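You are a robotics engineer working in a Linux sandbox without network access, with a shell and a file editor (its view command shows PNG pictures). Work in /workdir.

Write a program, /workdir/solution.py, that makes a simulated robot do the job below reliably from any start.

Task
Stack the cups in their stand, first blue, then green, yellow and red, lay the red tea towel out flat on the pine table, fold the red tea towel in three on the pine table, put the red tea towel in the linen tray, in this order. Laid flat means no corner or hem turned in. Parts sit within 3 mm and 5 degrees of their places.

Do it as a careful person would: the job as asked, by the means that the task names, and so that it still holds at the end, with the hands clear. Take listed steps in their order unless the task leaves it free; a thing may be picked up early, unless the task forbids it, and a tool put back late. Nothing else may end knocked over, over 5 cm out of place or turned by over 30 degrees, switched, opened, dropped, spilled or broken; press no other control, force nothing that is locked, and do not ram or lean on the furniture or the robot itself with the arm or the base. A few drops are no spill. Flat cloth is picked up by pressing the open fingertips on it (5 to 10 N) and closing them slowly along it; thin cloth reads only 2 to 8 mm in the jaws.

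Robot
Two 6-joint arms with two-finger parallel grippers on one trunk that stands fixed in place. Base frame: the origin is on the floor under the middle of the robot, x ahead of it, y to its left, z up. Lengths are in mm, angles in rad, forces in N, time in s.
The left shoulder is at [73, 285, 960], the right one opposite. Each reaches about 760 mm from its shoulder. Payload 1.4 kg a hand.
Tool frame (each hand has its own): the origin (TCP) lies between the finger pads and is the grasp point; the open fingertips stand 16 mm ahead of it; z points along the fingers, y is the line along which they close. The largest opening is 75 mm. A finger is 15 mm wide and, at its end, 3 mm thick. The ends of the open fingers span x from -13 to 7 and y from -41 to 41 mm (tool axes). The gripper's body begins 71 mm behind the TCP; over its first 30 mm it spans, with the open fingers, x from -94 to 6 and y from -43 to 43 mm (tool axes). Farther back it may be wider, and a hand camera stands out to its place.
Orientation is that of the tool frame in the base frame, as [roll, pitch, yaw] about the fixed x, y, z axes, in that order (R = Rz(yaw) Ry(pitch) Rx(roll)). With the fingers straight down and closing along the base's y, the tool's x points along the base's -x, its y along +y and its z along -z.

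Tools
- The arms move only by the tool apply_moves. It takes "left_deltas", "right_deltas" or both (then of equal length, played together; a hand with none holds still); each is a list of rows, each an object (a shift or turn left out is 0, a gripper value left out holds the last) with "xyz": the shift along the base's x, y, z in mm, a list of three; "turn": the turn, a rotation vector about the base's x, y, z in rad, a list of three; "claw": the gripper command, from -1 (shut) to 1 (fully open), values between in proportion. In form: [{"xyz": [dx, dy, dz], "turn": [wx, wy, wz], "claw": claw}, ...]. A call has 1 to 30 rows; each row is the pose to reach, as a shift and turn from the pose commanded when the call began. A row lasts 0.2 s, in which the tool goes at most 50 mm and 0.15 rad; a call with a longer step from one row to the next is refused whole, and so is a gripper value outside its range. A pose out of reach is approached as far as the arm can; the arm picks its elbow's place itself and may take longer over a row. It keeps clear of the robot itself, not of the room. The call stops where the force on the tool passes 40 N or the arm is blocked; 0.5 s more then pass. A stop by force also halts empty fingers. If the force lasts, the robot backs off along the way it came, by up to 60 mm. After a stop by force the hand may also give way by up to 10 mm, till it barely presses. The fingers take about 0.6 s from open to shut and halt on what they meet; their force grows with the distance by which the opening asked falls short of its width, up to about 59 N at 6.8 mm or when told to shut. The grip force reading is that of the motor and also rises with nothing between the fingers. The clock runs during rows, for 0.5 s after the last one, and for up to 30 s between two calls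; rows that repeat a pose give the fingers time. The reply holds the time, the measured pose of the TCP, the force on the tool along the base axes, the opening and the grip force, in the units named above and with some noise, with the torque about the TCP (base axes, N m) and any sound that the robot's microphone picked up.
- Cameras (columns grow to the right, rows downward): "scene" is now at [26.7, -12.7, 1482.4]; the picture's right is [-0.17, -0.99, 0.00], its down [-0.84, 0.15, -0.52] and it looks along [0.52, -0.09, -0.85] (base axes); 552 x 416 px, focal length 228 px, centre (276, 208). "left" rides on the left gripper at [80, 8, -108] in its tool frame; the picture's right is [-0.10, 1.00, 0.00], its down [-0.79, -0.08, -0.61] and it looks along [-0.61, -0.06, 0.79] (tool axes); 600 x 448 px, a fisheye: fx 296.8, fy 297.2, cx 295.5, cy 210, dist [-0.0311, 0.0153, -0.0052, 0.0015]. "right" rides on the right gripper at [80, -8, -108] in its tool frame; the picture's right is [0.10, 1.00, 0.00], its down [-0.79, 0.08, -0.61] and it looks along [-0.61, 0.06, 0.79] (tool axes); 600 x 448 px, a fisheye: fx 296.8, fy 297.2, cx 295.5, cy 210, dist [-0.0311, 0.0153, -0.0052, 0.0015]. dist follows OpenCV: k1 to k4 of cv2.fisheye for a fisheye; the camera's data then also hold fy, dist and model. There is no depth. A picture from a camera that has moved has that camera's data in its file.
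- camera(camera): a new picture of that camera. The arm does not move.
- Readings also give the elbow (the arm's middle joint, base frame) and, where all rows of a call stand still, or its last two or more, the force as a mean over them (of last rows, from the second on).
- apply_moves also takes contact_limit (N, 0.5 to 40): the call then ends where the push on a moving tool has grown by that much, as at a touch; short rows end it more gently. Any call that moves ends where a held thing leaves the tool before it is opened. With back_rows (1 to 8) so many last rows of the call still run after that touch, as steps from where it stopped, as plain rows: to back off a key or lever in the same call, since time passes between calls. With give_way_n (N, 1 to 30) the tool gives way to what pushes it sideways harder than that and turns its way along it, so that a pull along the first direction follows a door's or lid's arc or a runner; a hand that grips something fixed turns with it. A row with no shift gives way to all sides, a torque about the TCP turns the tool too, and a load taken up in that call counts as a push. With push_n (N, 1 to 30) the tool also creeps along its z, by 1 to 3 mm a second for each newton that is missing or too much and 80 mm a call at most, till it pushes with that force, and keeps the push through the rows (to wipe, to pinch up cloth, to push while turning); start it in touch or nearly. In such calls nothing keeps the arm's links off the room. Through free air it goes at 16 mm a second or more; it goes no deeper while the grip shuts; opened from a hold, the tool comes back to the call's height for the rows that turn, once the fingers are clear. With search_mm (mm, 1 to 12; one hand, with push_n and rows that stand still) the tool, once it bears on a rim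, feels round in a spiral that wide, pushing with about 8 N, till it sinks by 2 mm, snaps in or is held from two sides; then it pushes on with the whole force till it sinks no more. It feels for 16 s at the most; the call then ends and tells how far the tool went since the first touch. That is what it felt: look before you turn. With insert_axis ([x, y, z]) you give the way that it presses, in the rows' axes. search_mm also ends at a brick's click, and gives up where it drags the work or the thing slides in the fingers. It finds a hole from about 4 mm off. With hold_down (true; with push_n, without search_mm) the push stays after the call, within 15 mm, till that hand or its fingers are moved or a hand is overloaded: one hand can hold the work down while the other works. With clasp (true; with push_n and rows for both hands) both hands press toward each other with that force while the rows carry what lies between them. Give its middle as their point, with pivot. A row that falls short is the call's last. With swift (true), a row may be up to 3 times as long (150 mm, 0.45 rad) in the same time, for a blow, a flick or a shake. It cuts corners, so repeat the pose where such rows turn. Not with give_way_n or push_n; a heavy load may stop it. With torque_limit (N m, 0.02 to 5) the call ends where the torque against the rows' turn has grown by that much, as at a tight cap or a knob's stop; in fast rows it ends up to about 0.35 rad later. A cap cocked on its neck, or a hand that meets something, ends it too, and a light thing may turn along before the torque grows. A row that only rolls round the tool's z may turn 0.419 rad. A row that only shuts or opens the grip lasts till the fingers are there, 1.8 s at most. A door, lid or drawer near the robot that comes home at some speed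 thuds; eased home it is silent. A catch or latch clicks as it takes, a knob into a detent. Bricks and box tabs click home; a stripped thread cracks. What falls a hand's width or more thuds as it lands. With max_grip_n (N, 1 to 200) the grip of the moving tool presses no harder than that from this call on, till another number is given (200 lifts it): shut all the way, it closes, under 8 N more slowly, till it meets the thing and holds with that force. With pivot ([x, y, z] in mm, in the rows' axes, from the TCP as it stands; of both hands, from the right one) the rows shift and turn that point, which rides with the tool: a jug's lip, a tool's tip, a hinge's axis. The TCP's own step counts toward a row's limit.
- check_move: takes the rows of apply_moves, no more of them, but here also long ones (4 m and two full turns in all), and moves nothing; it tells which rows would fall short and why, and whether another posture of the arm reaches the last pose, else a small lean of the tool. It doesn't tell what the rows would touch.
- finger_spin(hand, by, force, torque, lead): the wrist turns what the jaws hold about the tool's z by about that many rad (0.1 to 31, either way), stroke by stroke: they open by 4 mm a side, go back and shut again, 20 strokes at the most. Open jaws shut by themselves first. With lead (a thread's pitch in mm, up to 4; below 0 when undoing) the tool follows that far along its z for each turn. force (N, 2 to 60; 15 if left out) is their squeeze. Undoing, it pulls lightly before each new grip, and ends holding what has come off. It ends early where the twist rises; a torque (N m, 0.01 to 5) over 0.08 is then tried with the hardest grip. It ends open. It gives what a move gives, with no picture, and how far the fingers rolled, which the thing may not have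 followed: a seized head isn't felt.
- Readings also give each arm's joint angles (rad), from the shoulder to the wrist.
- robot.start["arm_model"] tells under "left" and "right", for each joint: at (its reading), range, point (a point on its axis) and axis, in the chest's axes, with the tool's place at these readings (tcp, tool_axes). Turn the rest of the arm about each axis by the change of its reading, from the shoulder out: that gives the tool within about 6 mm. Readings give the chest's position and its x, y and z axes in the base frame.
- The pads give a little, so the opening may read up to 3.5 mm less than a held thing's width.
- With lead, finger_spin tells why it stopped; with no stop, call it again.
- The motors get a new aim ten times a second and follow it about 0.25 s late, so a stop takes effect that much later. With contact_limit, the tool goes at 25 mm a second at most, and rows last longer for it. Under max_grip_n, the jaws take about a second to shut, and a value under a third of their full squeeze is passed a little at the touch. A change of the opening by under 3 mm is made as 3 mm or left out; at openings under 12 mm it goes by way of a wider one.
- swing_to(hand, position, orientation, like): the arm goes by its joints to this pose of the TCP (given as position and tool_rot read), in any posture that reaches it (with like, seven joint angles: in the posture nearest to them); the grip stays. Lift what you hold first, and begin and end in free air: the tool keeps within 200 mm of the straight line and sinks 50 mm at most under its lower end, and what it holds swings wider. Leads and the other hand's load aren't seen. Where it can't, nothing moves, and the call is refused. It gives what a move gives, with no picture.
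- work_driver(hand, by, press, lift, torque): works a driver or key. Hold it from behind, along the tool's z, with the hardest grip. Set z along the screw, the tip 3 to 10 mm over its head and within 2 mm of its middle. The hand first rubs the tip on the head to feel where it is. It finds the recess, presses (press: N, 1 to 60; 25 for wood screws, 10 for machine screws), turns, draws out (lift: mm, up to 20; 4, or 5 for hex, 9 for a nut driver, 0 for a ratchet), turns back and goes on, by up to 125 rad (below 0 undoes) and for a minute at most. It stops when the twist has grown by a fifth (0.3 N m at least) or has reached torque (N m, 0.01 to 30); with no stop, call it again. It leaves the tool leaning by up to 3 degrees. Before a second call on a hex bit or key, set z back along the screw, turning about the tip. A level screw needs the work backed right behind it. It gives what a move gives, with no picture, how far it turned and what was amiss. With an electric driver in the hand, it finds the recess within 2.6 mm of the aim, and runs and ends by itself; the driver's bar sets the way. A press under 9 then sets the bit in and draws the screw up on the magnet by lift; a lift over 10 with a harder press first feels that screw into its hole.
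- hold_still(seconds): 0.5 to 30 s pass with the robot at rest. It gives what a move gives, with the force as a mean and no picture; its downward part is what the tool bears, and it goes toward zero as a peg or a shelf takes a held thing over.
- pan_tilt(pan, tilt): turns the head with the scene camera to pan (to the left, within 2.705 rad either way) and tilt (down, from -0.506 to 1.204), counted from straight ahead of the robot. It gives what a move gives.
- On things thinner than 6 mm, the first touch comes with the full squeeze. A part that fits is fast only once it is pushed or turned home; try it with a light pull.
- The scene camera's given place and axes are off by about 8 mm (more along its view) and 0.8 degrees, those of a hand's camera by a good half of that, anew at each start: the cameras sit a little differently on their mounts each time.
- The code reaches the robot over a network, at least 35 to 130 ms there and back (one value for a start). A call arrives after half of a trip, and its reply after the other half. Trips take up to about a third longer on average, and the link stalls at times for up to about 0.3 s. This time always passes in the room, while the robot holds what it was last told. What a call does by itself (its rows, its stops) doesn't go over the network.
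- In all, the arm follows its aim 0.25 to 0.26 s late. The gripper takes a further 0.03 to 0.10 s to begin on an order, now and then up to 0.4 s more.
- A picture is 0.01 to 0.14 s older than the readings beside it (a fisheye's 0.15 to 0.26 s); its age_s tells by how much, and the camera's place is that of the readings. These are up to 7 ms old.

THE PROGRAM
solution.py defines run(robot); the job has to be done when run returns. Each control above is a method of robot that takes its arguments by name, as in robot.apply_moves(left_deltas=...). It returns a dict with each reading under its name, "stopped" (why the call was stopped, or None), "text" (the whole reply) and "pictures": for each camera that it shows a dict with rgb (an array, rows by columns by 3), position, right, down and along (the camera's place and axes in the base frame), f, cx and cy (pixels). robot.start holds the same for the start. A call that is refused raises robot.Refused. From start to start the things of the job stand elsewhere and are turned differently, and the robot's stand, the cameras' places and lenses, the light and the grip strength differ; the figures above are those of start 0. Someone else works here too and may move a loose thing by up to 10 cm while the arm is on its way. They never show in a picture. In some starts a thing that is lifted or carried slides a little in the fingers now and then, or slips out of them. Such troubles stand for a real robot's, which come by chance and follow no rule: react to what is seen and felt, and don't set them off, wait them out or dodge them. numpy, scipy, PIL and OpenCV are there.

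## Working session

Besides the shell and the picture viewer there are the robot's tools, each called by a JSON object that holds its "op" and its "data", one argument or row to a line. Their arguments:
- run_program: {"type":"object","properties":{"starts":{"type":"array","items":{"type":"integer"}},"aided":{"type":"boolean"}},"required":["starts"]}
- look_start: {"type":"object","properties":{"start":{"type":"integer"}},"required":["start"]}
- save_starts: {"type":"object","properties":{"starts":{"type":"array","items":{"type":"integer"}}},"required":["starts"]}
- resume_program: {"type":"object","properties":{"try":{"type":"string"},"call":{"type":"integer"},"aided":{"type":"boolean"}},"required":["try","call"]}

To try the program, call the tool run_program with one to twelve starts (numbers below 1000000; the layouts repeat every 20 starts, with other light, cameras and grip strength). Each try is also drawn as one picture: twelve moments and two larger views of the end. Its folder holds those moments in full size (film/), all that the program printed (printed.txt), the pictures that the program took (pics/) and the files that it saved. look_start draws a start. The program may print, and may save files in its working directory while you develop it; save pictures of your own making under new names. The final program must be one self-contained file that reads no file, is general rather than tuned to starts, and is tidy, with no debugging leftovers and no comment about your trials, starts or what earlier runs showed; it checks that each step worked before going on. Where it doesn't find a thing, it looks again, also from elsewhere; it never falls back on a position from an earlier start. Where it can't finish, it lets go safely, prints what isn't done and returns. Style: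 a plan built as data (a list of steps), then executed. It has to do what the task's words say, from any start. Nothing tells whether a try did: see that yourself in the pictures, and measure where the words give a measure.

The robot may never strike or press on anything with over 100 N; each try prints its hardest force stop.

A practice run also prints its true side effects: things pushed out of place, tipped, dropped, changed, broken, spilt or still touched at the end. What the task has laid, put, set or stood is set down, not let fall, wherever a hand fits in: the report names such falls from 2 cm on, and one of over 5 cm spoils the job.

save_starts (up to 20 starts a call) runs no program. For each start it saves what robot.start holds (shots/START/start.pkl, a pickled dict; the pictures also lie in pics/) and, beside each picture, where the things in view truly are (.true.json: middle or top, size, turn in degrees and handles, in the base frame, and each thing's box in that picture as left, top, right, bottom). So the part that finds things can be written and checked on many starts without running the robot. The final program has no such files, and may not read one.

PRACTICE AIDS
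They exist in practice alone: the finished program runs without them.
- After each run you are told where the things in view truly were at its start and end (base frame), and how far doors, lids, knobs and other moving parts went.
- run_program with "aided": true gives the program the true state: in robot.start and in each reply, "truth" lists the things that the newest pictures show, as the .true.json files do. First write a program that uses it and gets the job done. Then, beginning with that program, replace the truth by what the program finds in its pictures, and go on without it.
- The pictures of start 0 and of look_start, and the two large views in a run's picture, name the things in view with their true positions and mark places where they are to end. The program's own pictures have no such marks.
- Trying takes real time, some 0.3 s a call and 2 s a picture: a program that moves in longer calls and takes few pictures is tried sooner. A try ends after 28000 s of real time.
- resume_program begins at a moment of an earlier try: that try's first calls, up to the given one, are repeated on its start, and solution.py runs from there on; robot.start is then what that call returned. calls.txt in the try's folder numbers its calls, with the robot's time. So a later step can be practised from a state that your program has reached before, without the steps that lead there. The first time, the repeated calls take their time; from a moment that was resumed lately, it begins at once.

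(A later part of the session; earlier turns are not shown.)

```bash
cd /workdir; cat src/f_motion.py src/g_worker.py
```

```text
# ---------------------------------------------------------------- motion

ROW_SHIFT, ROW_TURN, CALL_ROWS = 48.0, 0.145, 30


def reading(reply, hand):
    return (np.array(reply[hand + "_position"], float),
            Rotation.from_euler("xyz", reply[hand + "_tool_rot"]).as_matrix())


class Arm:
    """One arm's state. Joint angles are as read; poses are in the world."""

    def __init__(self, hand, reply, calibration):
        self.hand, self.calibration = hand, calibration
        self.aim = reading(reply, hand)
        self.lag = {1: JOINT_FRICTION.copy(), -1: -JOINT_FRICTION}
        self.claw = 1.0
        self.yaw = inverse(hand, *self.aim)[0]
        self.read(reply)
        self.goal = self.q

    def drag(self, motor, play):
        """The arm follows the shoulder's upright joint only once the play in it is used up."""
        self.yaw = np.clip(self.yaw, motor - play, motor + play)

    def read(self, reply):
        self.reading = reading(reply, self.hand)
        self.q = inverse(self.hand, *self.reading)
        self.drag(self.q[0], SHOULDER_PLAY)
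        self.q[0] = self.yaw
        self.opening = float(reply[self.hand + "_opening"])
        self.force = np.array(reply[self.hand + "_contact_force"], float)

    def pose_at(self, q):
        return self.calibration.pose(self.hand, q)

    @property
    def pose(self):
        return self.pose_at(self.q)

    def solve(self, pose):
        return self.calibration.readings(self.hand, pose)

    def reaches(self, pose, margin=0.03):
        return joint_margin(self.solve(pose)) > margin

    def line(self, poses, step):
        """Joint angles along straight lines through the poses, from where the arm was last sent."""
        track, last = [], self.pose_at(self.goal)
        for pose in poses:
            count = max(length(pose[0] - last[0]) / step, length(turn_of(pose[1] @ last[1].T)) * 250 / step)
            track += [self.solve(between(last, pose, t)) for t in np.linspace(0, 1, int(count) + 2)[1:]]
            last = pose
        return track

    def aims(self, track):
        """Joint aims that make the joints follow the track in spite of their friction."""
        aims, at, way = [], self.q.copy(), np.zeros(6)
        lead = inverse(self.hand, *self.aim) - self.q
        for q in track:
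            moves = np.abs(q - at) > 0.0006
            way = np.where(moves, np.sign(q - at), way)
            at = np.where(moves, q, at)
            lead = np.where(way > 0, self.lag[1], np.where(way < 0, self.lag[-1], lead))
            aims.append(np.clip(at + lead, JOINT_LOW - [0, 0, 0.1, 0, 0, 0] + 0.004, JOINT_HIGH - 0.004))
        return aims, way

    def learn(self, way):
        """Updates each joint's lag from where it came to rest."""
        lag = inverse(self.hand, *self.aim) - self.q
        for sign in (1, -1):
            change = np.where(way == sign, np.clip(lag - self.lag[sign], -0.015, 0.015), 0)
            self.lag[sign] = np.clip(self.lag[sign] + change, -0.06, 0.06)
            self.lag[-sign] = self.lag[-sign] + 0.5 * change
        middle = (self.lag[1] + self.lag[-1]) / 2
        half = np.clip((self.lag[1] - self.lag[-1]) / 2, 0.4 * JOINT_FRICTION, 2.2 * JOINT_FRICTION)
        self.lag = {1: middle + half, -1: middle - half}


class Rig:
    """The robot: moves in world poses and takes calibrated pictures."""

    def __init__(self, robot):
        self.robot = robot
        self.calibration = Calibration()
        self.arms = {hand: Arm(hand, robot.start, self.calibration) for hand in HANDS}
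        self.stopped = None

    def read(self, reply):
        for arm in self.arms.values():
            arm.read(reply)
        self.stopped = reply["stopped"]

    def look(self, name):
        picture = self.robot.camera(camera=name)["pictures"][name]
        return self.calibration.finish(View(name, picture, self.arms.get(name)))

    def send(self, aims, claws=None, **options):
        """Plays lists of joint aims, one list for each hand that moves. False if it was cut short."""
        count = max(map(len, aims.values()))
        poses = {h: [self.arms[h].aim] + [forward(h, a[min(i, len(a) - 1)]) for i in range(count)]
                 for h, a in aims.items()}
        rows = []
        for i in range(count):
            parts = max(max(length(p[i + 1][0] - p[i][0]) / ROW_SHIFT,
                            length(turn_of(p[i + 1][1] @ p[i][1].T)) / ROW_TURN) for p in poses.values())
            for share in np.linspace(0, 1, int(parts) + 2)[1:]:
                rows.append({h: (between(p[i], p[i + 1], share),
                                 claws[h][min(i, len(claws[h]) - 1)] if claws and h in claws else None)
                             for h, p in poses.items()})
        for first in range(0, len(rows), CALL_ROWS):
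            if not self.call(rows[first:first + CALL_ROWS], options):
                return False
        return True

    def call(self, rows, options):
        deltas = {}
        for hand in rows[0]:
            for row in rows:
                self.arms[hand].drag(inverse(hand, *row[hand][0])[0], JOINT_FRICTION[0])
            position, axes = self.arms[hand].aim
            deltas[hand + "_deltas"] = [
                {"xyz": (pose[0] - position).tolist(), "turn": turn_of(pose[1] @ axes.T).tolist(),
                 **({} if claw is None else {"claw": float(claw)})} for pose, claw in (row[hand] for row in rows)]
        self.read(self.robot.apply_moves(**deltas, **options))
        short = False
        for hand, (pose, claw) in rows[-1].items():
            arm = self.arms[hand]
            arm.aim, arm.claw = pose, arm.claw if claw is None else claw
            short = short or np.abs(inverse(hand, *pose) - arm.q).max() > 0.2
        if self.stopped or short:
            for hand in rows[0]:
                self.resume(self.arms[hand])
        return not (self.stopped or short)

    def resume(self, arm):
        """After a stop the robot's own aim is unknown: a swing to where the arm is sets it anew."""
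        position, axes = arm.reading
        arm.aim, arm.goal = (position, axes), arm.q
        stopped = self.stopped
        try:
            self.read(self.robot.swing_to(hand=arm.hand, position=position.tolist(),
                                          orientation=Rotation.from_matrix(axes).as_euler("xyz").tolist()))
        except self.robot.Refused:
            pass
        self.stopped = stopped

    def follow(self, tracks, claws=None, free=True):
        """Moves along joint tracks; free tells that nothing but friction holds the hands back."""
        planned = {hand: self.arms[hand].aims(track + track[-1:]) for hand, track in tracks.items()}
        for hand, track in tracks.items():
            self.arms[hand].goal = track[-1]
        done = self.send({hand: aims for hand, (aims, _) in planned.items()}, claws)
        if done and free:
            for hand, (_, way) in planned.items():
                self.arms[hand].learn(way)
        return done

    def move(self, hand, *poses, step=28.0, claw=None, free=True):
        """Straight lines through the poses, step mm a row."""
        return self.follow({hand: self.arms[hand].line(poses, step)}, None if claw is None else {hand: [claw]}, free)

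    def settle(self, hand, tolerance=1.2, tries=3):
        """Corrects what friction left between the arm and its goal."""
        arm = self.arms[hand]
        for _ in range(tries):
            (position, axes), (goal, goal_axes) = arm.pose, arm.pose_at(arm.goal)
            if length(position - goal) < tolerance and length(turn_of(axes @ goal_axes.T)) < 0.008 * tolerance:
                return
            self.follow({hand: [arm.goal]})


# ---------------------------------------------------------------- looking round and getting about

SURVEY = (((300, -330, 1000), 0, 15), ((340, -290, 875), 0, 25), ((330, -300, 1120), 0, 40), ((470, -300, 990), 0, 48),
          ((390, -260, 975), 55, 20), ((370, -380, 975), -50, 15), ((300, -170, 975), 20, 0))
PARK = ((250, -450, 980), -35, 12)
LIMB = 42.0 * np.array([[0, 0, -1], [0.8, 0, -0.6], [-0.8, 0, -0.6], [0, 0.8, -0.6], [0, -0.8, -0.6]])


def sided(hand, position, yaw, lean):
    """A pose given for the right hand, in degrees, or its mirror image for the left."""
    side = 1 if hand == "right" else -1
    return np.array(position, float) * [1, side, 1], tool(side * deg(yaw), deg(lean))


def shifted(pose, shift):
    return pose[0] + shift, pose[1]


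def within_limits(q):
    return np.clip(q, JOINT_LOW + 0.04, JOINT_HIGH - 0.04)


def joint_line(hand, start, end):
    way = length(forward(hand, end)[0] - forward(hand, start)[0])
    return list(np.linspace(start, end, int(max(np.abs(end - start).max() / 0.11, way / 36)) + 2)[1:])


class Worker:
    """Keeps track of the room and takes the hands through it."""

    def __init__(self, robot):
        self.rig = Rig(robot)
        self.arms = self.rig.arms
        self.room = None

    def tour(self, hands, poses):
        """Pictures of the hands' cameras from poses that lie above everything on the table."""
        views = []
        for pose in poses:
            goals = {hand: self.arms[hand].solve(sided(hand, *pose)) for hand in hands}
            self.rig.follow({hand: joint_line(hand, self.arms[hand].goal, within_limits(q)) for hand, q in goals.items()})
            views += [self.rig.look(hand) for hand in hands]
        return views

    def calibrate(self):
        views = self.tour(HANDS, SURVEY + (PARK,))
        self.rig.read(self.rig.robot.pan_tilt(pan=0.0, tilt=1.02))
        scene = self.rig.look("scene")
        table = best_rectangle(scene, scene.features(), np.array([510.0, 0.0]), (420, 720), TABLE_HALF, TABLE_Z,
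                               deg(np.arange(-8, 8.1, 1)))
        self.rig.calibration.solve(views + [scene], table)
        self.room = Room(table)
        self.take_stock(views + [scene])

    def take_stock(self, views):
        """Finds all things in the views, of which the last is the scene camera's."""
        room, table = self.room, self.room.table
        room.board, room.tray = find_board(views[-1], table), find_tray(views[-1], table)
        for colour in CUP_CHROMA:
            cup = find_cup(colour, views, table)
            if cup:
                room.cups[colour] = cup
        room.find_heap(views)
        room.stand = find_stand(views, table, [cup.world(CUP_BODY) for cup in room.cups.values()])

    def body_points(self, hand, q, points):
        """World points of the hand, of what it holds (points, in tool axes) and of the forearm."""
        elbow, wrist, centre = chain(hand, q)[0][2:5] + self.rig.calibration.shift[hand]
        arm = np.vstack([np.linspace(centre, wrist, 4), np.linspace(wrist, elbow, 10)])
        return np.vstack([carried(self.arms[hand].pose_at(q), points), (arm[:, None] + LIMB).reshape(-1, 3)])

    def fits(self, hand, pose, heights, points, gap=4.0, margin=0.07):
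        """Whether the hand reaches a pose and has room there."""
        q = self.arms[hand].solve(pose)
        return joint_margin(q) > margin and self.room.clearance(heights, self.body_points(hand, q, points)) > gap

    def route(self, hand, pose, without=(), load=None):
        """Joint track that rises, crosses as low as is clear, and comes down on the pose."""
        arm = self.arms[hand]
        heights, points = self.room.heights(without, 16.0), hand_points(75.0)
        points = points if load is None else np.vstack([points, load])
        ends = arm.pose_at(arm.goal), pose
        for level in np.arange(min(end[0][2] for end in ends), 1150, 12.0):
            lifts = [[within_limits(arm.solve((at_height(position, z), axes)))
                      for z in np.linspace(position[2], max(position[2], level), int(max(level - position[2], 0) / 24) + 2)]
                     for position, axes in ends]
            across = [lifts[0][-1]] + joint_line(hand, lifts[0][-1], lifts[1][-1])
            fine = np.linspace(across[0], across[-1], 3 * len(across))
            if all(self.room.clearance(heights, self.body_points(hand, q, points)) > 12 for q in fine):
                return lifts[0][1:] + across + lifts[1][::-1]
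        raise Failure("no free way for the %s hand" % hand)

    def travel(self, hand, pose, without=(), load=None, claw=None):
        return self.rig.follow({hand: self.route(hand, pose, without, load)}, None if claw is None else {hand: [claw]})

    def grip(self, hand, claw):
        """Works the fingers with the arm at rest; returns the opening."""
        self.rig.call([{hand: (self.arms[hand].aim, claw)}] * 3, {})
        return self.arms[hand].opening
```

```bash
cd /workdir; cat src/i_pinching.py dev/tw.py dev/harness.py dev/build.sh dev/e10.py
```

```text
# ---------------------------------------------------------------- handling cloth

OTHER = {"left": "right", "right": "left"}
SIDE = {"left": 1, "right": -1}
FINGER_END = np.array([2.0, 0.0, 16.0])
TOUCH_Z = TABLE_Z + 6
JOINT_STIFFNESS = 1000 * np.array([80.0, 80.0, 80.0, 10.0, 10.0, 10.0])
PINCH_FORCE, PINCH_OPENING, HELD_OPENING = 7.0, 32.0, 0.8
POSTURES = sorted(product(deg(np.arange(-96, 97, 6)), deg(np.arange(-24, 118, 3))),
                  key=lambda posture: 0.8 * posture[0] ** 2 + posture[1] ** 2)


def level(vector):
    return np.asarray(vector, float) * [1, 1, 0]


class Pincher:
    """Takes hold of cloth and moves it. A spot is a place for the fingertips and a heading
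    for the hand, whose fingers close across that heading."""

    def __init__(self, worker):
        self.worker, self.rig, self.arms = worker, worker.rig, worker.arms
        self.spots = {}
        self.heights = None

    def mind_room(self):
        self.heights = self.worker.room.heights({"towel"}, 8.0)
        self.heights[self.heights <= TABLE_Z] = TABLE_Z - 8

    def posture(self, hand, spots, most=np.pi, margin=0.09):
        """Joint angles that put the fingertips on the hand's spot, as upright and as true to its
        heading as the reach, the room and the other hand allow; None if there are none."""
        point, yaw = spots[hand]
        other = level(spots[OTHER[hand]][0] - point) if OTHER[hand] in spots else np.array([0, -2000.0 * SIDE[hand], 0])
        points = hand_points(PINCH_OPENING)
        for toe, lean in POSTURES:
            if abs(toe) > most:
                continue
            axes = tool(yaw + toe, lean)
            pose = point - axes @ FINGER_END + 5 * abs(np.sin(lean)) * UP, axes
            if (self.arms[hand].reaches(pose, margin)
                    and ((carried(pose, points) - point) @ unit(other)).max() < length(other) / 2 - 14
                    and self.worker.fits(hand, pose, self.heights, points, 2.0, margin)):
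                return self.arms[hand].solve(pose)
        return None

    def can_pinch(self, spots, most=deg(45)):
        spots = {hand: (at_height(point, TOUCH_Z), yaw) for hand, (point, yaw) in spots.items()}
        return all(self.posture(hand, spots, most, 0.12) is not None for hand in spots)

    def fingertips(self, hand):
        return carried(self.arms[hand].pose, FINGER_END)

    def joints(self, hand):
        """Joint angles for the hand's spot, or for one a little above it."""
        point, yaw = self.spots[hand]
        for rise in (0, 20, 45):
            q = self.posture(hand, {**self.spots, hand: (point + rise * UP, yaw)})
            if q is not None:
                return q
        raise Failure("the %s hand cannot reach %s" % (hand, np.round(point)))

    def glide(self, *stages, step=22.0, opening=None, free=True):
        """Takes the fingertips along straight lines through the stages, each a spot for every hand."""
        tracks = {hand: [self.arms[hand].goal] for hand in stages[0]}
        for stage in stages:
            parts = int(max(length(spot[0] - self.spots[hand][0]) for hand, spot in stage.items()) / 45) + 1
            first = dict(self.spots)
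            for share in np.linspace(0, 1, parts + 1)[1:]:
                self.spots.update({hand: tuple(a + share * (b - a) for a, b in zip(first[hand], spot))
                                   for hand, spot in stage.items()})
                goals = {hand: self.joints(hand) for hand in stage}
                rows = max(max(length(forward(hand, q)[0] - forward(hand, tracks[hand][-1])[0]) / step,
                               np.abs(q - tracks[hand][-1]).max() / (0.006 * step)) for hand, q in goals.items())
                for hand, q in goals.items():
                    tracks[hand] += list(np.linspace(tracks[hand][-1], q, max(round(rows), 1) + 1)[1:])
        claws = None if opening is None else {hand: [claw_for(opening)] for hand in tracks}
        return self.rig.follow({hand: track[1:] for hand, track in tracks.items()}, claws, free)

    def moved(self, hands, shift):
        return {hand: (self.spots[hand][0] + shift, self.spots[hand][1]) for hand in hands}

    def hover(self, spots, height=110.0):
        """Brings the open hands over the spots."""
        self.spots.update({hand: (at_height(point, TOUCH_Z + height), yaw) for hand, (point, yaw) in spots.items()})
        tracks = {}
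        for hand in spots:
            pose = self.arms[hand].pose_at(self.joints(hand))
            tracks[hand] = self.worker.route(hand, pose)
        self.rig.follow(tracks, {hand: [1.0] for hand in spots})

    def press(self, hands, force):
        """Presses the fingertips down where they were last sent, without letting them slide."""
        aims = {}
        for hand in hands:
            arm = self.arms[hand]
            arm.goal = self.joints(hand)
            aim, give = arm.aims([arm.goal])[0][0], jacobian(hand, arm.goal)[:3].T @ (-force * UP) / JOINT_STIFFNESS
            aims[hand] = [aim + share * give for share in (0, 0.35, 0.7, 1)]
        return self.rig.send(aims)

    def work_fingers(self, hands, openings):
        return self.rig.call([{hand: (self.arms[hand].aim, claw_for(opening)) for hand in hands} for opening in openings], {})

    def pinch(self, spots, opening=PINCH_OPENING, force=PINCH_FORCE, rows=4):
        """Presses the fingertips on the cloth and shuts them slowly; returns the hands that hold some."""
        def over(height):
            return {hand: (at_height(point, TOUCH_Z + height), yaw) for hand, (point, yaw) in spots.items()}

        self.glide(over(70), opening=opening)
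        self.glide(over(8), step=13.0, free=False)
        self.spots.update(over(0))
        for _ in range(3):
            self.press(spots, force)
            trace("pressed", *[err(self.rig, hand) for hand in spots])
            if self.work_fingers(spots, np.linspace(opening, 0, rows + 1)[1:]):
                break
            rows = 1
        trace("pinched", *[err(self.rig, hand) for hand in spots])
        return self.holding(spots)

    def holding(self, hands):
        return [hand for hand in hands if self.arms[hand].opening > HELD_OPENING]

    def let_go(self, hands, back=(0, 0, 0), force=0.0):
        """Opens the hands, pressing the cloth smooth if a force is given, and takes them up."""
        if force:
            self.press(hands, force)
        self.work_fingers(hands, [PINCH_OPENING / 2, PINCH_OPENING + 4])
        self.glide(self.moved(hands, np.add(back, 25 * UP)), self.moved(hands, np.add(back, 110 * UP)), step=18.0)

    def park(self, hands=HANDS):
        self.spots = {hand: spot for hand, spot in self.spots.items() if hand not in hands}
        self.rig.follow({hand: self.worker.route(hand, sided(hand, *PARK)) for hand in hands}, {hand: [1.0] for hand in hands})

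    def abreast(self, x, y, z, span, toe=0.0):
        """Spots for both hands, side by side."""
        return {hand: (np.array([x, y + SIDE[hand] * span / 2, z], float), -SIDE[hand] * toe) for hand in HANDS}

    def stretch(self, most):
        """Parts the hands till the cloth between them pulls; returns how far apart they then are."""
        def apart():
            return length(self.fingertips("left") - self.fingertips("right"))

        while True:
            sent = length(self.spots["left"][0] - self.spots["right"][0])
            trace("stretch", sent, apart(), self.arms["left"].force, self.arms["right"].force, self.arms["left"].opening, self.arms["right"].opening)
            if sent - apart() > 16 or sent > most or len(self.holding(HANDS)) < 2:
                return apart()
            self.glide({hand: (self.spots[hand][0] + [0, 16 * SIDE[hand], 0], self.spots[hand][1]) for hand in HANDS},
                       step=16.0, free=False)

# ---- towel experiment helpers (truth-driven)
L,W=420.,260.
START=int((_os.getcwd().split('start')[-1]).split('_')[0]) if 'start' in _os.getcwd() else int(_os.environ.get('V',0))
FAKE='fake' in _sys.argv[0]
def towel(w,cam='scene',quiet=False):
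    v=w.rig.look(cam); t=T('towel')
    if not t: trace('towel none'); return None
    t=t[0]; c=np.array(t['own_corners'],float)
    if not quiet: trace('towel',cam,t['lies_open'],t['top_z'],c.round().astype(int).tolist(),'sides',length(c-np.roll(c,-1,0)).round())
    return c
def wait(w,s): w.rig.read(w.rig.robot.hold_still(seconds=s))
def lane(w):
    room=w.room; x0=room.table.centre[0]-TABLE_HALF[0]+5
    h=room.heights({'towel'},0.0); g=room.grid; m=(h>TABLE_Z+3)&(g[...,0]>x0)&(g[...,0]<x0+450); ys=g[m][:,1]; ty=room.table.centre[1]
    lo=ys[ys<ty+60].max(); hi=ys[ys>ty+60].min()
    yc=np.clip(0,lo+180,hi-155) if hi-lo>335 else (lo+hi)/2+12
    trace('lane',x0,lo,hi,yc); return x0,float(yc)
def corner_spot(c,k,inset=17):
    u=unit(level(c[(k+1)%4]-c[k])); v=unit(level(c[(k+3)%4]-c[k])); return c[k]+inset*1.41*unit(u+v)
def take(P,spots,look=True,**kw):
    P.hover(spots)
    if look:
        for h in spots: towel(P.worker,h,True)
    return P.pinch(spots,**kw)
def take_pair(P,pl,pr,**kw):
    phi=wrap(bearing(pl-pr)-np.pi/2); trace('pair',pl,pr,np.degrees(phi))
    got=take(P,{'left':(pl,phi),'right':(pr,phi)},**kw)
    P.glide(P.moved(HANDS,45*UP),step=12.0); trace('lifted',[P.arms[h].opening for h in HANDS])
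    return len(P.holding(HANDS))==2
def abandon(P):
    P.let_go(HANDS); P.park()
def trail(P,holder,x0,yc,hang):
    s=SIDE[holder]; w=P.worker; x=x0+115; yaw=-s*deg(30)
    top=TABLE_Z+hang
    P.glide({holder:(np.array([x+40,yc,top+90]),yaw)},{holder:(np.array([x,yc-s*130,top+50]),yaw)},step=26.0)
    w.rig.look(OTHER[holder]); c=towel(w); k=c[:,2].argmin()
    P.glide({holder:(np.array([x,yc-s*130,top]),yaw)},{holder:(np.array([x,yc+s*160,top-260]),0.0)},step=20.0)
    c=towel(w); k=(c[:,1]*s).argmin(); return k,c[k]
def hand_over(P,x0,yc,holder='left',**kw):
    w=P.worker; hang=380
    for _ in range(5):
        catcher=OTHER[holder]; s=SIDE[holder]
        k,tip=trail(P,holder,x0,yc,hang); way=unit(level(P.fingertips(holder)-tip)); span=length(level(P.fingertips(holder)-tip))
        alone=hang<400 or span<210
        if alone:
            P.glide({holder:(at_height(P.spots[holder][0],800),0.0)}); P.let_go([holder]); P.park([holder]); c=towel(w); tip=c[k]
        for n in range(3):
            if take(P,{catcher:(tip+22*way,bearing(way)-s*deg(30))},**kw):
                P.glide(P.moved([catcher],45*UP),step=14.0)
                if P.holding([catcher]): break
            P.let_go([catcher]); trace('MISS'); tip=towel(w,catcher)[k]
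        else: raise Failure('no catch')
        if not alone:
            P.glide(P.abreast(x0+150,yc+80,1040,300,deg(20)))
            g=P.stretch(500); towel(w)
            if len(P.holding(HANDS))==2 and g>420: return k,g,catcher
            if not P.holding([catcher]):
                trace('SLIP'); P.let_go([catcher]); P.park([catcher]); continue
            P.glide({catcher:(np.array([x0+140,yc-s*60,1230]),s*deg(20)),holder:(np.array([x0+140,yc+s*190,1080]),0.0)})
            P.let_go([holder],(0,s*60,-30)); P.park([holder])
        holder=catcher; hang=470
    raise Failure('hand over')
def crown(P,x0,yc,g):
    y=yc-120+g/2
    def at(x,z):
        st=P.abreast(x,y,z,g,deg(20)); st['left'][0][2]=max(z,800); return st
    P.glide(at(x0+290,1020),at(x0+290,965),at(x0+60,760),step=20.0)
    P.let_go(HANDS); P.park()
def lay(P,x0,yc,span=W-34,**kw):
    w=P.worker; xf=x0+25+L
    P.glide(P.abreast(x0+170,yc,1000,span-50),P.abreast(xf-90,yc,1215,span-30))
    g=P.stretch(330); trace('span',g)
    if len(P.holding(HANDS))<2:
        trace('LOST'); P.glide(P.abreast(x0+200,yc,1000,g),P.abreast(x0+100,yc,800,g)); abandon(P); return
    P.glide(P.abreast(xf,yc,1200,g)); wait(w,1.5); towel(w)
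    P.glide(P.abreast(xf,yc,TOUCH_Z+L-40,g),P.abreast(x0+75,yc,TOUCH_Z+25,g),P.abreast(x0+40,yc,TOUCH_Z+2,g),step=18.0); towel(w)
    P.spots.update(P.abreast(x0+40,yc,TOUCH_Z,g)); P.let_go(HANDS,**kw); P.park()
def side_pair(c,far=False):
    """the nearer (or farther) short side's corners: left, right"""
    a=min([(0,3),(1,2)],key=lambda p:c[list(p),0].mean()*(-1 if far else 1)); return a if c[a[0],1]>c[a[1],1] else a[::-1]
def flatten(P,x0,yc,**kw):
    w=P.worker; c=towel(w)
    for _ in range(3):
        if take(P,{'left':(c.mean(0)+[-20,25,0],deg(-30))},False,opening=50.0,force=1.0,rows=1): break
    P.glide(P.moved(['left'],100*UP))
    k,g,catcher=hand_over(P,x0,yc,**kw); crown(P,x0,yc,g); c=towel(w)
    A=c[:,1].argmin(); B={0:3,3:0,1:2,2:1}[A]
    pr=c[A]+24*unit(unit(level(c[B]-c[A]))+unit(level(c[(A+2)%4]-c[A])))
    if not take_pair(P,corner_spot(c,B),pr,**kw): trace('MISS'); abandon(P)
    else: lay(P,x0,yc,force=3.0)
    for n in range(3):
        c=towel(w)
        if T('towel')[0]['lies_open']>0.93 and not FAKE: return c
        i,j=side_pair(c,True)
        if not P.can_pinch({h:(corner_spot(c,k),0.0) for h,k in zip(HANDS,(i,j))}): i,j=side_pair(c)
        if take_pair(P,corner_spot(c,i),corner_spot(c,j),**kw): lay(P,x0,yc,force=3.0)
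        else: trace('MISS'); abandon(P)
    return towel(w)

import pickle as _pk, os as _os, copy as _copy, sys as _sys, traceback as _tb
np.set_printoptions(precision=2,suppress=True,linewidth=200)
SPY=[None]
def _plain(x):
    if isinstance(x,(Body,Slab)): return (type(x).__name__,{k:_plain(v) for k,v in x.__dict__.items()})
    if isinstance(x,dict): return {k:_plain(v) for k,v in x.items()}
    return _copy.deepcopy(x)
def _unplain(x):
    if isinstance(x,tuple) and len(x)==2 and isinstance(x[0],str) and x[0] in('Body','Slab'): return globals()[x[0]](**x[1])
    if isinstance(x,dict): return {k:_unplain(v) for k,v in x.items()}
    return x
class Spy:
    """dev only: records every call, and the worker's state after it"""
    def __init__(s,robot):
        s._r=robot; s.start=robot.start; s.Refused=robot.Refused; s.log=[('start',{},robot.start)]; s.n=0; s.truth=robot.start.get('truth'); s.w=None; s.states={}; s.extra={}
        SPY[0]=s; s.file=open('trace.txt','w'); s.clock=0
    def snap(s):
        w=s.w
        if w is None or w.room is None: return
        s.states[s.n]=dict(cal=_plain(w.rig.calibration.__dict__),arms={h:_plain({k:v for k,v in a.__dict__.items() if k!='calibration'}) for h,a in w.arms.items()},
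            room=_plain({k:v for k,v in w.room.__dict__.items() if k not in('grid','heap')}),heap=np.nonzero(w.room.heap)+(w.room.heap[w.room.heap>0].astype(np.float32),),extra=_plain(s.extra))
    def __getattr__(s,name):
        f=getattr(s._r,name)
        def call(**kw):
            s.snap(); s.n+=1
            r=f(**kw); s.log.append((name,kw,r)); s.clock=r.get('clock',s.clock)
            if r.get('truth') and r.get('pictures'): s.truth=r['truth']
            if r.get('stopped'): trace('[stopped]',r['stopped'][:150])
            return r
        return call
    def save(s):
        s.snap(); _pk.dump(s.log,open('log.pkl','wb')); _pk.dump(s.states,open('states.pkl','wb')); s.file.close()
        if s.w and s.w.room: _pk.dump((s.w.rig.calibration.__dict__,s.w.room.table.__dict__),open('cal2.pkl','wb'))
def begin(robot,run=None,call=None):
    spy=Spy(robot)
    if run: spy.start=_pk.load(open('/workdir/runs/013_start12/log.pkl','rb'))[0][2] if 'left_position' not in robot.start else robot.start
    w=spy.w=Worker(spy)
    if run:
        st=_pk.load(open('/workdir/runs/%s/states.pkl'%run,'rb'))[call]; spy.n=call; spy.extra=_unplain(st['extra'])
        w.rig.calibration.__dict__.update(st['cal'])
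        for h in HANDS: w.arms[h].__dict__.update(st['arms'][h])
        room=_unplain(st['room']); w.room=Room(room['table']); w.room.__dict__.update(room); w.room.heap[st['heap'][:2]]=st['heap'][2]
        spy.log=[None]*call+spy.log
    return spy,w
def guarded(spy,f):
    try: f()
    except Failure as e: print('FAIL',e); trace('FAIL',e)
    except Exception: print(_tb.format_exc()[-1500:])
    finally: spy.save()
def T(name): return [t for t in SPY[0].truth or [] if name in t['name']]
def err(rig,h):
    a=rig.arms[h]; p,R=a.pose; g,G=a.pose_at(a.goal)
    return 'pos %s err %s rot %s F %s open %.1f'%(p.round(1),(p-g).round(1),np.degrees(turn_of(R@G.T)).round(1),a.force,a.opening)
def _dots(im,px,col,s=1,o=(0,0),r=1):
    for u in (np.asarray(px).reshape(-1,2)-o+.5)*s-.5:
        if np.all(np.abs(u)<5000): cv2.circle(im,tuple(np.round(u*8).astype(int)),int(r*8),col,-1,cv2.LINE_AA,3)
def _b(b): return '%s y%.0f t%.1f m%.2f'%(b.position.round(1),np.degrees(b.yaw),np.degrees(b.tilt),b.match)
def trace(tag,*a):
    n=SPY[0].n if SPY[0] else 0
    views=[x for x in a if isinstance(x,View)]
    print(n,'%.0fs'%SPY[0].clock,tag,*[_b(x) if isinstance(x,Body) else (str(x.round(1)).replace('\n','') if isinstance(x,np.ndarray) else round(x,2) if isinstance(x,float) else x) for x in a if not isinstance(x,View)],file=SPY[0].file,flush=True)
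    if views and tag in('see','both'):
        v=views[0]; im=cv2.resize(v.rgb[...,::-1],None,fx=2,fy=2,interpolation=cv2.INTER_CUBIC); B=[x for x in a if isinstance(x,Body)]
        _dots(im,outline(v,B[1].world(CUP_BODY),40)[1],(255,255,255),2); _dots(im,v.project(B[1].world(HANDLE_LINE)),(255,0,255),2); _dots(im,v.project(B[1].world(CUP_MOUTH[::3])),(255,255,0),2)
        if tag=='both': _dots(im,v.project(B[3].world(wire_points(np.arange(151,0,-10.)))),(255,0,255),2); _dots(im,v.project(B[3].world(STAND_DISC[:48:2])),(255,0,0),2)
        cv2.imwrite('t%03d_%s.jpg'%(n,tag),im[:600,200:1000])
#!/bin/bash
# build.sh experiment.py... : sources + harness + experiment
cd /workdir; cat src/[a-y]*.py dev/harness.py "$@" > solution.py; python3 -m py_compile solution.py && wc -l solution.py
def run(robot):
    spy,w=begin(robot,'013_start12',27) if FAKE else begin(robot)
    def f():
        if not FAKE: w.calibrate()
        P=Pincher(w); P.mind_room(); x0,yc=lane(w)
        rows={12:4,15:2,3:6,9:4,0:2,1:6,8:4,7:1}.get(START%20,4); trace('rows',rows)
        flatten(P,x0,yc,rows=rows)
    guarded(spy,f)
```

```bash
cd /workdir; cat src/e_room.py src/h_cups.py
```

```text
# ---------------------------------------------------------------- free space

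CELL, HEAP_TOP = 4.0, 84.0
MOUNT_FRONT, MOUNT_TOP, ROOM_LEFT = 140.0, 925.0, 660.0
CUP_HULL = np.vstack([rings(((12, 0), (22, 0), (27, 7), (27, 46), (14, 46)), 36), HANDLE_LINE + [2.5, 0, 2.5]])


@lru_cache(maxsize=None)
def hand_points(opening):
    """Points all over the hand, in tool axes."""
    points = np.vstack([lattice(part, 10.0) for part in gripper_parts(opening)])
    return points[np.unique(np.round(points / 5), axis=0, return_index=True)[1]]


def carried(pose, points):
    return pose[0] + points @ pose[1].T


def redness(view):
    return view.chroma[..., 0] - view.chroma[..., 1]


def cloth_mask(view):
    """1 where the picture shows red things, the towel's pale stripes included."""
    if "cloth" not in view.scores:
        red = cv2.morphologyEx((redness(view) > 0.2).astype(np.uint8), cv2.MORPH_OPEN, np.ones((2, 2), np.uint8))
        size = 15 if view.fisheye else 7
        red = cv2.morphologyEx(red, cv2.MORPH_CLOSE, cv2.getStructuringElement(cv2.MORPH_ELLIPSE, (size, size)))
        view.scores["cloth"] = red.astype(np.float32)
    return view.scores["cloth"]


class Room:
    """Where the things on the table are, and the space that they leave for the hands."""

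    def __init__(self, table):
        self.table, self.board, self.tray, self.stand = table, None, None, None
        self.cups = {}
        self.grid = Slab(np.array([450.0, 0.0]), 0.0, np.array([500.0, 850.0]), TABLE_Z).grid(CELL)
        self.heap = np.zeros(self.grid.shape[:2])

    def cells(self, points):
        index = np.round((points[..., :2] - self.grid[0, 0, :2]) / CELL).astype(int)
        return tuple(np.moveaxis(np.clip(index, 0, np.array(self.heap.shape) - 1), -1, 0))

    def floor(self, points):
        """Height of the table or the board under points."""
        on_board = self.board is not None and self.board.outside(points) < 0
        return np.where(on_board, BOARD_TOP, TABLE_Z)

    def heights(self, without=(), margin=8.0):
        """Map of how high things stand, each widened by the margin."""
        heights = np.where(self.table.outside(self.grid) < 0, self.floor(self.grid), 0.0)
        heights[self.table.local(self.grid)[..., 0] > TABLE_HALF[0] + 10] = 2000
        heights[self.grid[..., 1] > ROOM_LEFT] = 2000
        heights[(self.grid[..., 0] < MOUNT_FRONT) & (np.abs(self.grid[..., 1]) < 400)] = MOUNT_TOP
        if self.tray and "tray" not in without:
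            heights[self.tray.outside(self.grid) < 6] = TRAY_TOP
        if "towel" not in without:
            heights = np.maximum(heights, np.where(self.heap > 0, TABLE_Z + self.heap, 0))
        solids = [cup.world(CUP_HULL) for colour, cup in self.cups.items() if colour not in without]
        if self.stand and "stand" not in without:
            solids.append(self.stand.world(rings([(r, STAND_HEIGHT + 20 * (r < 30)) for r in range(4, 37, 4)], 72)))
        for points in solids:
            np.maximum.at(heights, self.cells(points), points[:, 2])
        reach = int(round(margin / CELL))
        return cv2.dilate(heights, cv2.getStructuringElement(cv2.MORPH_ELLIPSE, (2 * reach + 1,) * 2))

    def clearance(self, heights, points):
        """How far the points stay above everything."""
        return float((points[..., 2] - heights[self.cells(points)]).min())

    def find_heap(self, views):
        """Carves the towel's heap out of the views, as a map of heights."""
        layers = np.arange(4.0, HEAP_TOP, 8.0)
        points = self.grid[None] + layers[:, None, None, None] * UP
        red = seen = 0
        for view in views:
            clear = view.clear.copy()
            for cup in self.cups.values():
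                clear[view.cover(cup.world(CUP_HULL), 4)] = 0
            pixels = view.project(points)
            shown = sample(clear, pixels) > 0.99
            red, seen = red + shown * sample(cloth_mask(view), pixels), seen + shown
        solid = (red > 0.8 * seen) & (seen >= min(2, len(views))) & (self.table.outside(self.grid) < 30)
        heap = (solid * (layers[:, None, None] + 4)).max(0)
        self.heap = heap * largest(ndimage.binary_opening(heap > 0, iterations=2))


def largest(mask):
    """The largest connected part of a mask, its holes filled."""
    labels, count = ndimage.label(mask)
    if not count:
        return mask > 0
    return ndimage.binary_fill_holes(labels == 1 + np.bincount(labels.ravel())[1:].argmax())


# ---------------------------------------------------------------- stacking the cups

HANDLE_GRIP = np.array([45.0, 0.0, 29.0]), tool(np.pi, deg(55))
HANDLE_OPENING, HANDLE_BACK, BODY_GRIP_HEIGHT = 36.0, 26.0, 33.0
HANDLE_WIDTHS, BODY_WIDTHS = (2.5, 10.0), (47.0, 59.0)
HOVER = STAND_HEIGHT + 12


def claw_for(opening):
    return min(opening / 37.5 - 1, 1.0)


def pose_on(body, grip):
    """World pose of a grip that is given in a body's axes."""
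    return body.world(grip[0]), body.axes @ grip[1]


def grip_of(body, pose):
    return body.local(pose[0]), body.axes.T @ pose[1]


def body_in(pose, grip):
    """Where a body is that a hand at this pose holds by this grip."""
    axes = pose[1] @ grip[1].T
    return Body(pose[0] - axes @ grip[0], axes)


def load_of(grip):
    return (CUP_HULL - grip[0]) @ grip[1]


def upright(cup):
    return Body(cup.world(23 * UP) - 23 * UP, rot_z(cup.yaw), cup.match)


class Stacker:
    """Puts cups into the stand. The wires leave room only for a cup held by its handle, so a cup
    whose handle is out of reach, or that stands in the hand's way, is first set down elsewhere."""

    def __init__(self, worker, hand="right"):
        self.worker, self.rig, self.hand = worker, worker.rig, hand
        self.arm = worker.arms[hand]
        self.stacked = []

    @property
    def room(self):
        return self.worker.room

    def seat(self, gap, height):
        """A cup on the stand's axis with its handle in the given gap between the wires."""
        stand = self.room.stand
        return Body(at_height(stand.position, TABLE_Z + height), rot_z(stand.yaw + gap * np.pi / 2))

    def seat_height(self):
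        return STAND_FLOOR + CUP_PITCH * len(self.stacked)

    def way_in_free(self, gap, heights):
        poses = [pose_on(self.seat(gap, height), HANDLE_GRIP) for height in (self.seat_height() - 4, HOVER + 10)]
        poses += [shifted(pose, HANDLE_BACK * self.seat(gap, 0).axes[:, 0]) for pose in poses]
        return all(self.worker.fits(self.hand, pose, heights, hand_points(HANDLE_OPENING), 2.0) for pose in poses)

    def in_the_way(self, gap, colour):
        """The things that keep the hand from lowering this cup through a gap; None if it is out of reach."""
        loose = set(self.room.cups) - set(self.stacked) - {colour} | {"towel"}
        fixed = {"stand", colour, *self.stacked}
        if not self.way_in_free(gap, self.room.heights(loose | fixed)):
            return None
        return [name for name in sorted(loose) if not self.way_in_free(gap, self.room.heights(loose - {name} | fixed, 12.0))]

    def choose_gap(self, colour):
        def cost(gap):
            blocking = self.in_the_way(gap, colour)
            if blocking is None:
                return np.inf
            handle = self.seat(gap, 0).axes[:, 0]
            turn = abs(wrap(bearing(-handle) - bearing(self.room.stand.position - SHOULDER[self.hand])))
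            other = self.stacked and handle @ self.room.cups[self.stacked[-1]].axes[:, 0] < 0.7
            return 2 * turn + 0.5 * len(blocking) + 2 * ("towel" in blocking) + 3 * bool(other)

        gap = min(range(4), key=cost)
        if cost(gap) == np.inf:
            raise Failure("the stand is out of reach")
        return gap

    def handle_free(self, cup, heights):
        """Whether the hand can come at the cup's handle and lift it."""
        pose = pose_on(cup, HANDLE_GRIP)
        poses = pose, shifted(pose, HANDLE_BACK * cup.axes[:, 0]), shifted(pose, 130 * UP)
        return cup.tilt < deg(6) and all(
            self.worker.fits(self.hand, pose, heights, hand_points(HANDLE_OPENING), 5.0, 0.12) for pose in poses)

    def body_grips(self, cup, heights):
        """Grips from above that keep the fingers off the handle and have room, the best first."""
        grips = []
        for turn, lean in product(deg([-40, -25, -10, 10, 25, 40, 130, 145, 160, 180, 200, 215, 230]), deg([0, 12, 24, 36, 45])):
            grip = BODY_GRIP_HEIGHT * UP, tool(turn, lean)
            pose = pose_on(cup, grip)
            if self.arm.reaches(shifted(pose, 55 * UP), 0.05) and self.worker.fits(self.hand, pose, heights, hand_points(75.0)):
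                grips.append((lean + 0.2 * np.abs(self.arm.solve(pose)[4:]).sum(), grip))
        return [grip for _, grip in sorted(grips, key=lambda entry: entry[0])]

    def spots(self, colour, gap):
        """Flat, free places for a cup, well clear of the hand's way to the stand; the nearest first."""
        room, seat = self.room, self.seat(gap, 0)
        spots = room.table.grid(20.0, 45.0).reshape(-1, 3)
        heights = room.heights({colour}, 52.0)
        free = heights[room.cells(spots)] <= TABLE_Z
        if room.board:
            spots[room.board.outside(spots) < -32, 2] = BOARD_TOP
            free |= (spots[:, 2] == BOARD_TOP) & (heights[room.cells(spots)] <= BOARD_TOP)
        along, aside = seat.local(spots)[:, :2].T
        free &= (length(spots - seat.position) > 130) & ((along < 0) | (along > 290) | (np.abs(aside) > 95))
        spots = spots[free & (length((spots - SHOULDER[self.hand])[:, :2]) < 580)]
        return spots[np.argsort(length(spots - room.cups[colour].position))]

    def plan_move(self, colour, gap):
        """A grip on the cup's body, and a place from where its handle can be taken."""
        cup, heights = self.room.cups[colour], self.room.heights({colour}, 12.0)
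        grips = self.body_grips(cup, heights) or self.body_grips(cup, self.room.heights({colour}, 4.0))
        for turns in ((0, 25, -25), (50, -50, 75, -75)):
            for spot, turn in product(self.spots(colour, gap), deg(turns)):
                place = Body(spot, rot_z(bearing(SHOULDER[self.hand] - spot) + turn))
                if not self.handle_free(place, heights):
                    continue
                for grip in grips:
                    pose = pose_on(place, grip)
                    if self.arm.reaches(shifted(pose, 45 * UP), 0.07) and self.worker.fits(self.hand, pose, heights, hand_points(75.0)):
                        return grip, place
        raise Failure("no way to take the %s cup" % colour)

    def see_cup(self, colour, doubt, least=0.55):
        """Measures a cup anew with the hand's camera; False if it is not where it was."""
        view, old = self.rig.look(self.hand), self.room.cups[colour]
        cup = fit_cup(old, colour, view, doubt, tilt=0.1 if doubt else 0.04)
        trace("see", colour, view, old, cup)
        if cup.match < least:
            return False
        self.room.cups[colour] = cup if cup.tilt > deg(5) else upright(cup)
        return True

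    def holds(self, widths):
        return not self.rig.stopped and widths[0] < self.arm.opening < widths[1]

    def let_go(self, back=(0, 0, 0)):
        """Opens the hand and takes it up from where it is."""
        self.worker.grip(self.hand, max(self.arm.claw, claw_for(self.arm.opening + 30)))
        pose = shifted(self.arm.pose, back)
        self.rig.move(self.hand, pose, shifted(pose, 55 * UP), step=14.0)

    def set_down(self, colour, grip, place):
        """Carries the cup to a place and stands it there; False if it was lost on the way."""
        pose = pose_on(place, grip)
        carried_there = self.worker.travel(self.hand, shifted(pose, 22 * UP), {colour}, load_of(grip))
        self.room.cups[colour] = place
        return carried_there and self.rig.move(self.hand, shifted(pose, -4 * UP), step=7.0, free=False)

    def move_cup(self, colour, gap):
        grip, place = self.plan_move(colour, gap)
        self.worker.travel(self.hand, shifted(pose_on(self.room.cups[colour], grip), 55 * UP), claw=1.0)
        if not self.see_cup(colour, 12.0):
            return False
        cup = self.room.cups[colour]
        pose = pose_on(cup, grip)
        self.rig.move(self.hand, shifted(pose, 40 * UP), pose, step=14.0)
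        self.rig.settle(self.hand, 2.5, 1)
        grip = grip_of(cup, self.arm.pose)
        trace("grip", self.worker.grip(self.hand, -1.0))
        done = self.holds(BODY_WIDTHS) and self.set_down(colour, grip, place)
        trace("down", done, self.arm.opening, self.arm.pose[0] - pose_on(place, grip)[0])
        self.let_go()
        return done and self.see_cup(colour, 8.0)

    def take_handle(self, colour):
        """Pinches the cup's handle and lifts it; returns the grip, or None."""
        def before():
            cup = upright(self.room.cups[colour])
            return shifted(pose_on(cup, HANDLE_GRIP), HANDLE_BACK * cup.axes[:, 0])

        self.worker.travel(self.hand, shifted(before(), 115 * UP), claw=1.0)
        if not self.see_cup(colour, 12.0):
            return None
        self.rig.move(self.hand, shifted(before(), 80 * UP), before(), step=20.0, claw=claw_for(HANDLE_OPENING))
        if not self.see_cup(colour, 0.0):
            return None
        cup = upright(self.room.cups[colour])
        self.rig.move(self.hand, pose_on(cup, HANDLE_GRIP), step=8.0)
        self.rig.settle(self.hand, 2.0, 2)
        grip = grip_of(cup, self.arm.pose)
        trace("pinch", self.worker.grip(self.hand, -1.0), grip[0])
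        if not self.holds(HANDLE_WIDTHS):
            self.let_go(HANDLE_BACK * cup.axes[:, 0])
            return None
        self.rig.move(self.hand, shifted(self.arm.pose, 30 * UP), step=10.0)
        return grip[0] * [1, 0, 1], HANDLE_GRIP[1]

    def see_held(self, colour, grip, view):
        """The grip as the picture shows it, for the cup may have slid or tipped in the fingers."""
        fits = []
        for pitch in deg([0, 9, -9, 20, -20, 32]):
            guess = body_in(view.tool, (grip[0], rot([0, pitch, 0]) @ grip[1]))
            fits.append(fit_body(guess, np.r_[2.5, 1.5, 2.0, 0.03, 0.05, 1e-4], [view], cup_marks(colour), (6.0, 3.0, 1.5), grip[0]))
            if fits[-1].match > 0.85:
                break
        cup = max(fits, key=lambda fit: fit.match)
        trace("held", grip_of(cup, view.tool)[0], np.degrees(turn_of(grip_of(cup, view.tool)[1] @ HANDLE_GRIP[1].T)), len(fits))
        return cup

    def see_stand(self, view, held, gap, doubt):
        """Measures the stand by its wires; False if it is not where it was. The lowest cup, which
        the ring in the base centres, tells the stand's distance better than a picture does."""
        hidden = [held.world(CUP_BODY)] + [self.room.cups[name].world(CUP_MOUTH) for name in self.stacked[-1:]]
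        shifts = box(np.arange(-doubt, doubt + 0.1, 1.5), np.arange(-doubt, doubt + 0.1, 0.5), [0])
        stand = fit_wires(self.seat(gap, 0), [view], hidden, shifts, deg([0.0] if self.stacked else np.arange(-5, 5.1, 1.25)))
        trace("both", "", view, held, held, self.room.stand, stand)
        if stand.match < 0.15:
            return False
        if self.stacked:
            off = stand.local(self.room.cups[self.stacked[0]].position)[0]
            stand.position = stand.world([off - np.clip(off, -0.7, 0.7), 0, 0])
        self.room.stand = Body(stand.position, stand.axes @ rot_z(-gap * np.pi / 2))
        return True

    def insert(self, colour, grip, gap):
        """Lowers the held cup between the wires; False if it was lost or could not go in."""
        def over(height, back=0.0):
            seat = self.seat(gap, height)
            return shifted(pose_on(seat, grip), back * seat.axes[:, 0])

        if not self.worker.travel(self.hand, over(HOVER), {colour}, load_of(grip)):
            return False
        for doubt in (9.0, 3.0, 3.0):
            view = self.rig.look(self.hand)
            held = self.see_held(colour, grip, view)
            if held.match < 0.5 or not self.see_stand(view, held, gap, doubt):
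                return False
            grip = grip_of(held, view.tool)
            miss = self.seat(gap, HOVER).local(held.position)
            trace("miss", miss, np.degrees(held.tilt))
            if length(miss[:2]) < 2.5 and held.tilt < deg(2):
                break
            self.rig.move(self.hand, over(HOVER), step=8.0)
        height = self.seat_height()
        if not self.rig.move(self.hand, over(HOVER - 25), over(height + 11), step=9.0):
            return False
        self.rig.settle(self.hand)
        trace("above", self.seat(gap, height + 11).local(body_in(self.arm.pose, grip).position))
        self.rig.move(self.hand, over(height - 3), step=4.0, free=False)
        for _ in range(3):
            miss = self.seat(gap, height).local(body_in(self.arm.pose, grip).position)
            trace("seated", miss, self.arm.force)
            if length(miss[:2]) < 1.2 and miss[2] < 3:
                break
            self.rig.follow({self.hand: [self.arm.goal]}, free=False)
        self.room.cups[colour] = Body(at_height(body_in(self.arm.pose, grip).position, TABLE_Z + height), self.seat(gap, 0).axes)
        self.worker.grip(self.hand, claw_for(HANDLE_OPENING))
        self.rig.move(self.hand, over(height, HANDLE_BACK), over(height + 60, HANDLE_BACK + 20), step=12.0)
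        view = self.rig.look(self.hand)
        trace("see", colour, view, self.room.cups[colour], fit_cup(self.room.cups[colour], colour, view, 0.0, tilt=0.04))
        self.rig.move(self.hand, over(HOVER, HANDLE_BACK + 20), step=20.0)
        self.stacked.append(colour)
        return True

    def stack(self, colour):
        for _ in range(8):
            gap = self.choose_gap(colour)
            blocking = self.in_the_way(gap, colour)
            trace("stack", colour, gap, blocking)
            if "towel" in blocking:
                raise Failure("towel in the way")
            if blocking or not self.handle_free(self.room.cups[colour], self.room.heights({colour})):
                if not self.move_cup((blocking + [colour])[0], gap):
                    self.search()
                continue
            grip = self.take_handle(colour)
            if grip is None:
                self.search()
                continue
            if self.insert(colour, grip, gap):
                return
            self.rig.look(self.hand); self.rig.look("scene")
            raise Failure("insert failed")

    def search(self):
        self.worker.travel(self.hand, sided(self.hand, *SURVEY[0]), claw=1.0)
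        views = self.worker.tour([self.hand], SURVEY[3:] + (PARK,))
        for colour in set(CUP_CHROMA) - set(self.stacked):
            self.room.cups[colour] = find_cup(colour, views, self.room.table) or self.room.cups[colour]
            trace("found", colour, self.room.cups[colour])
```

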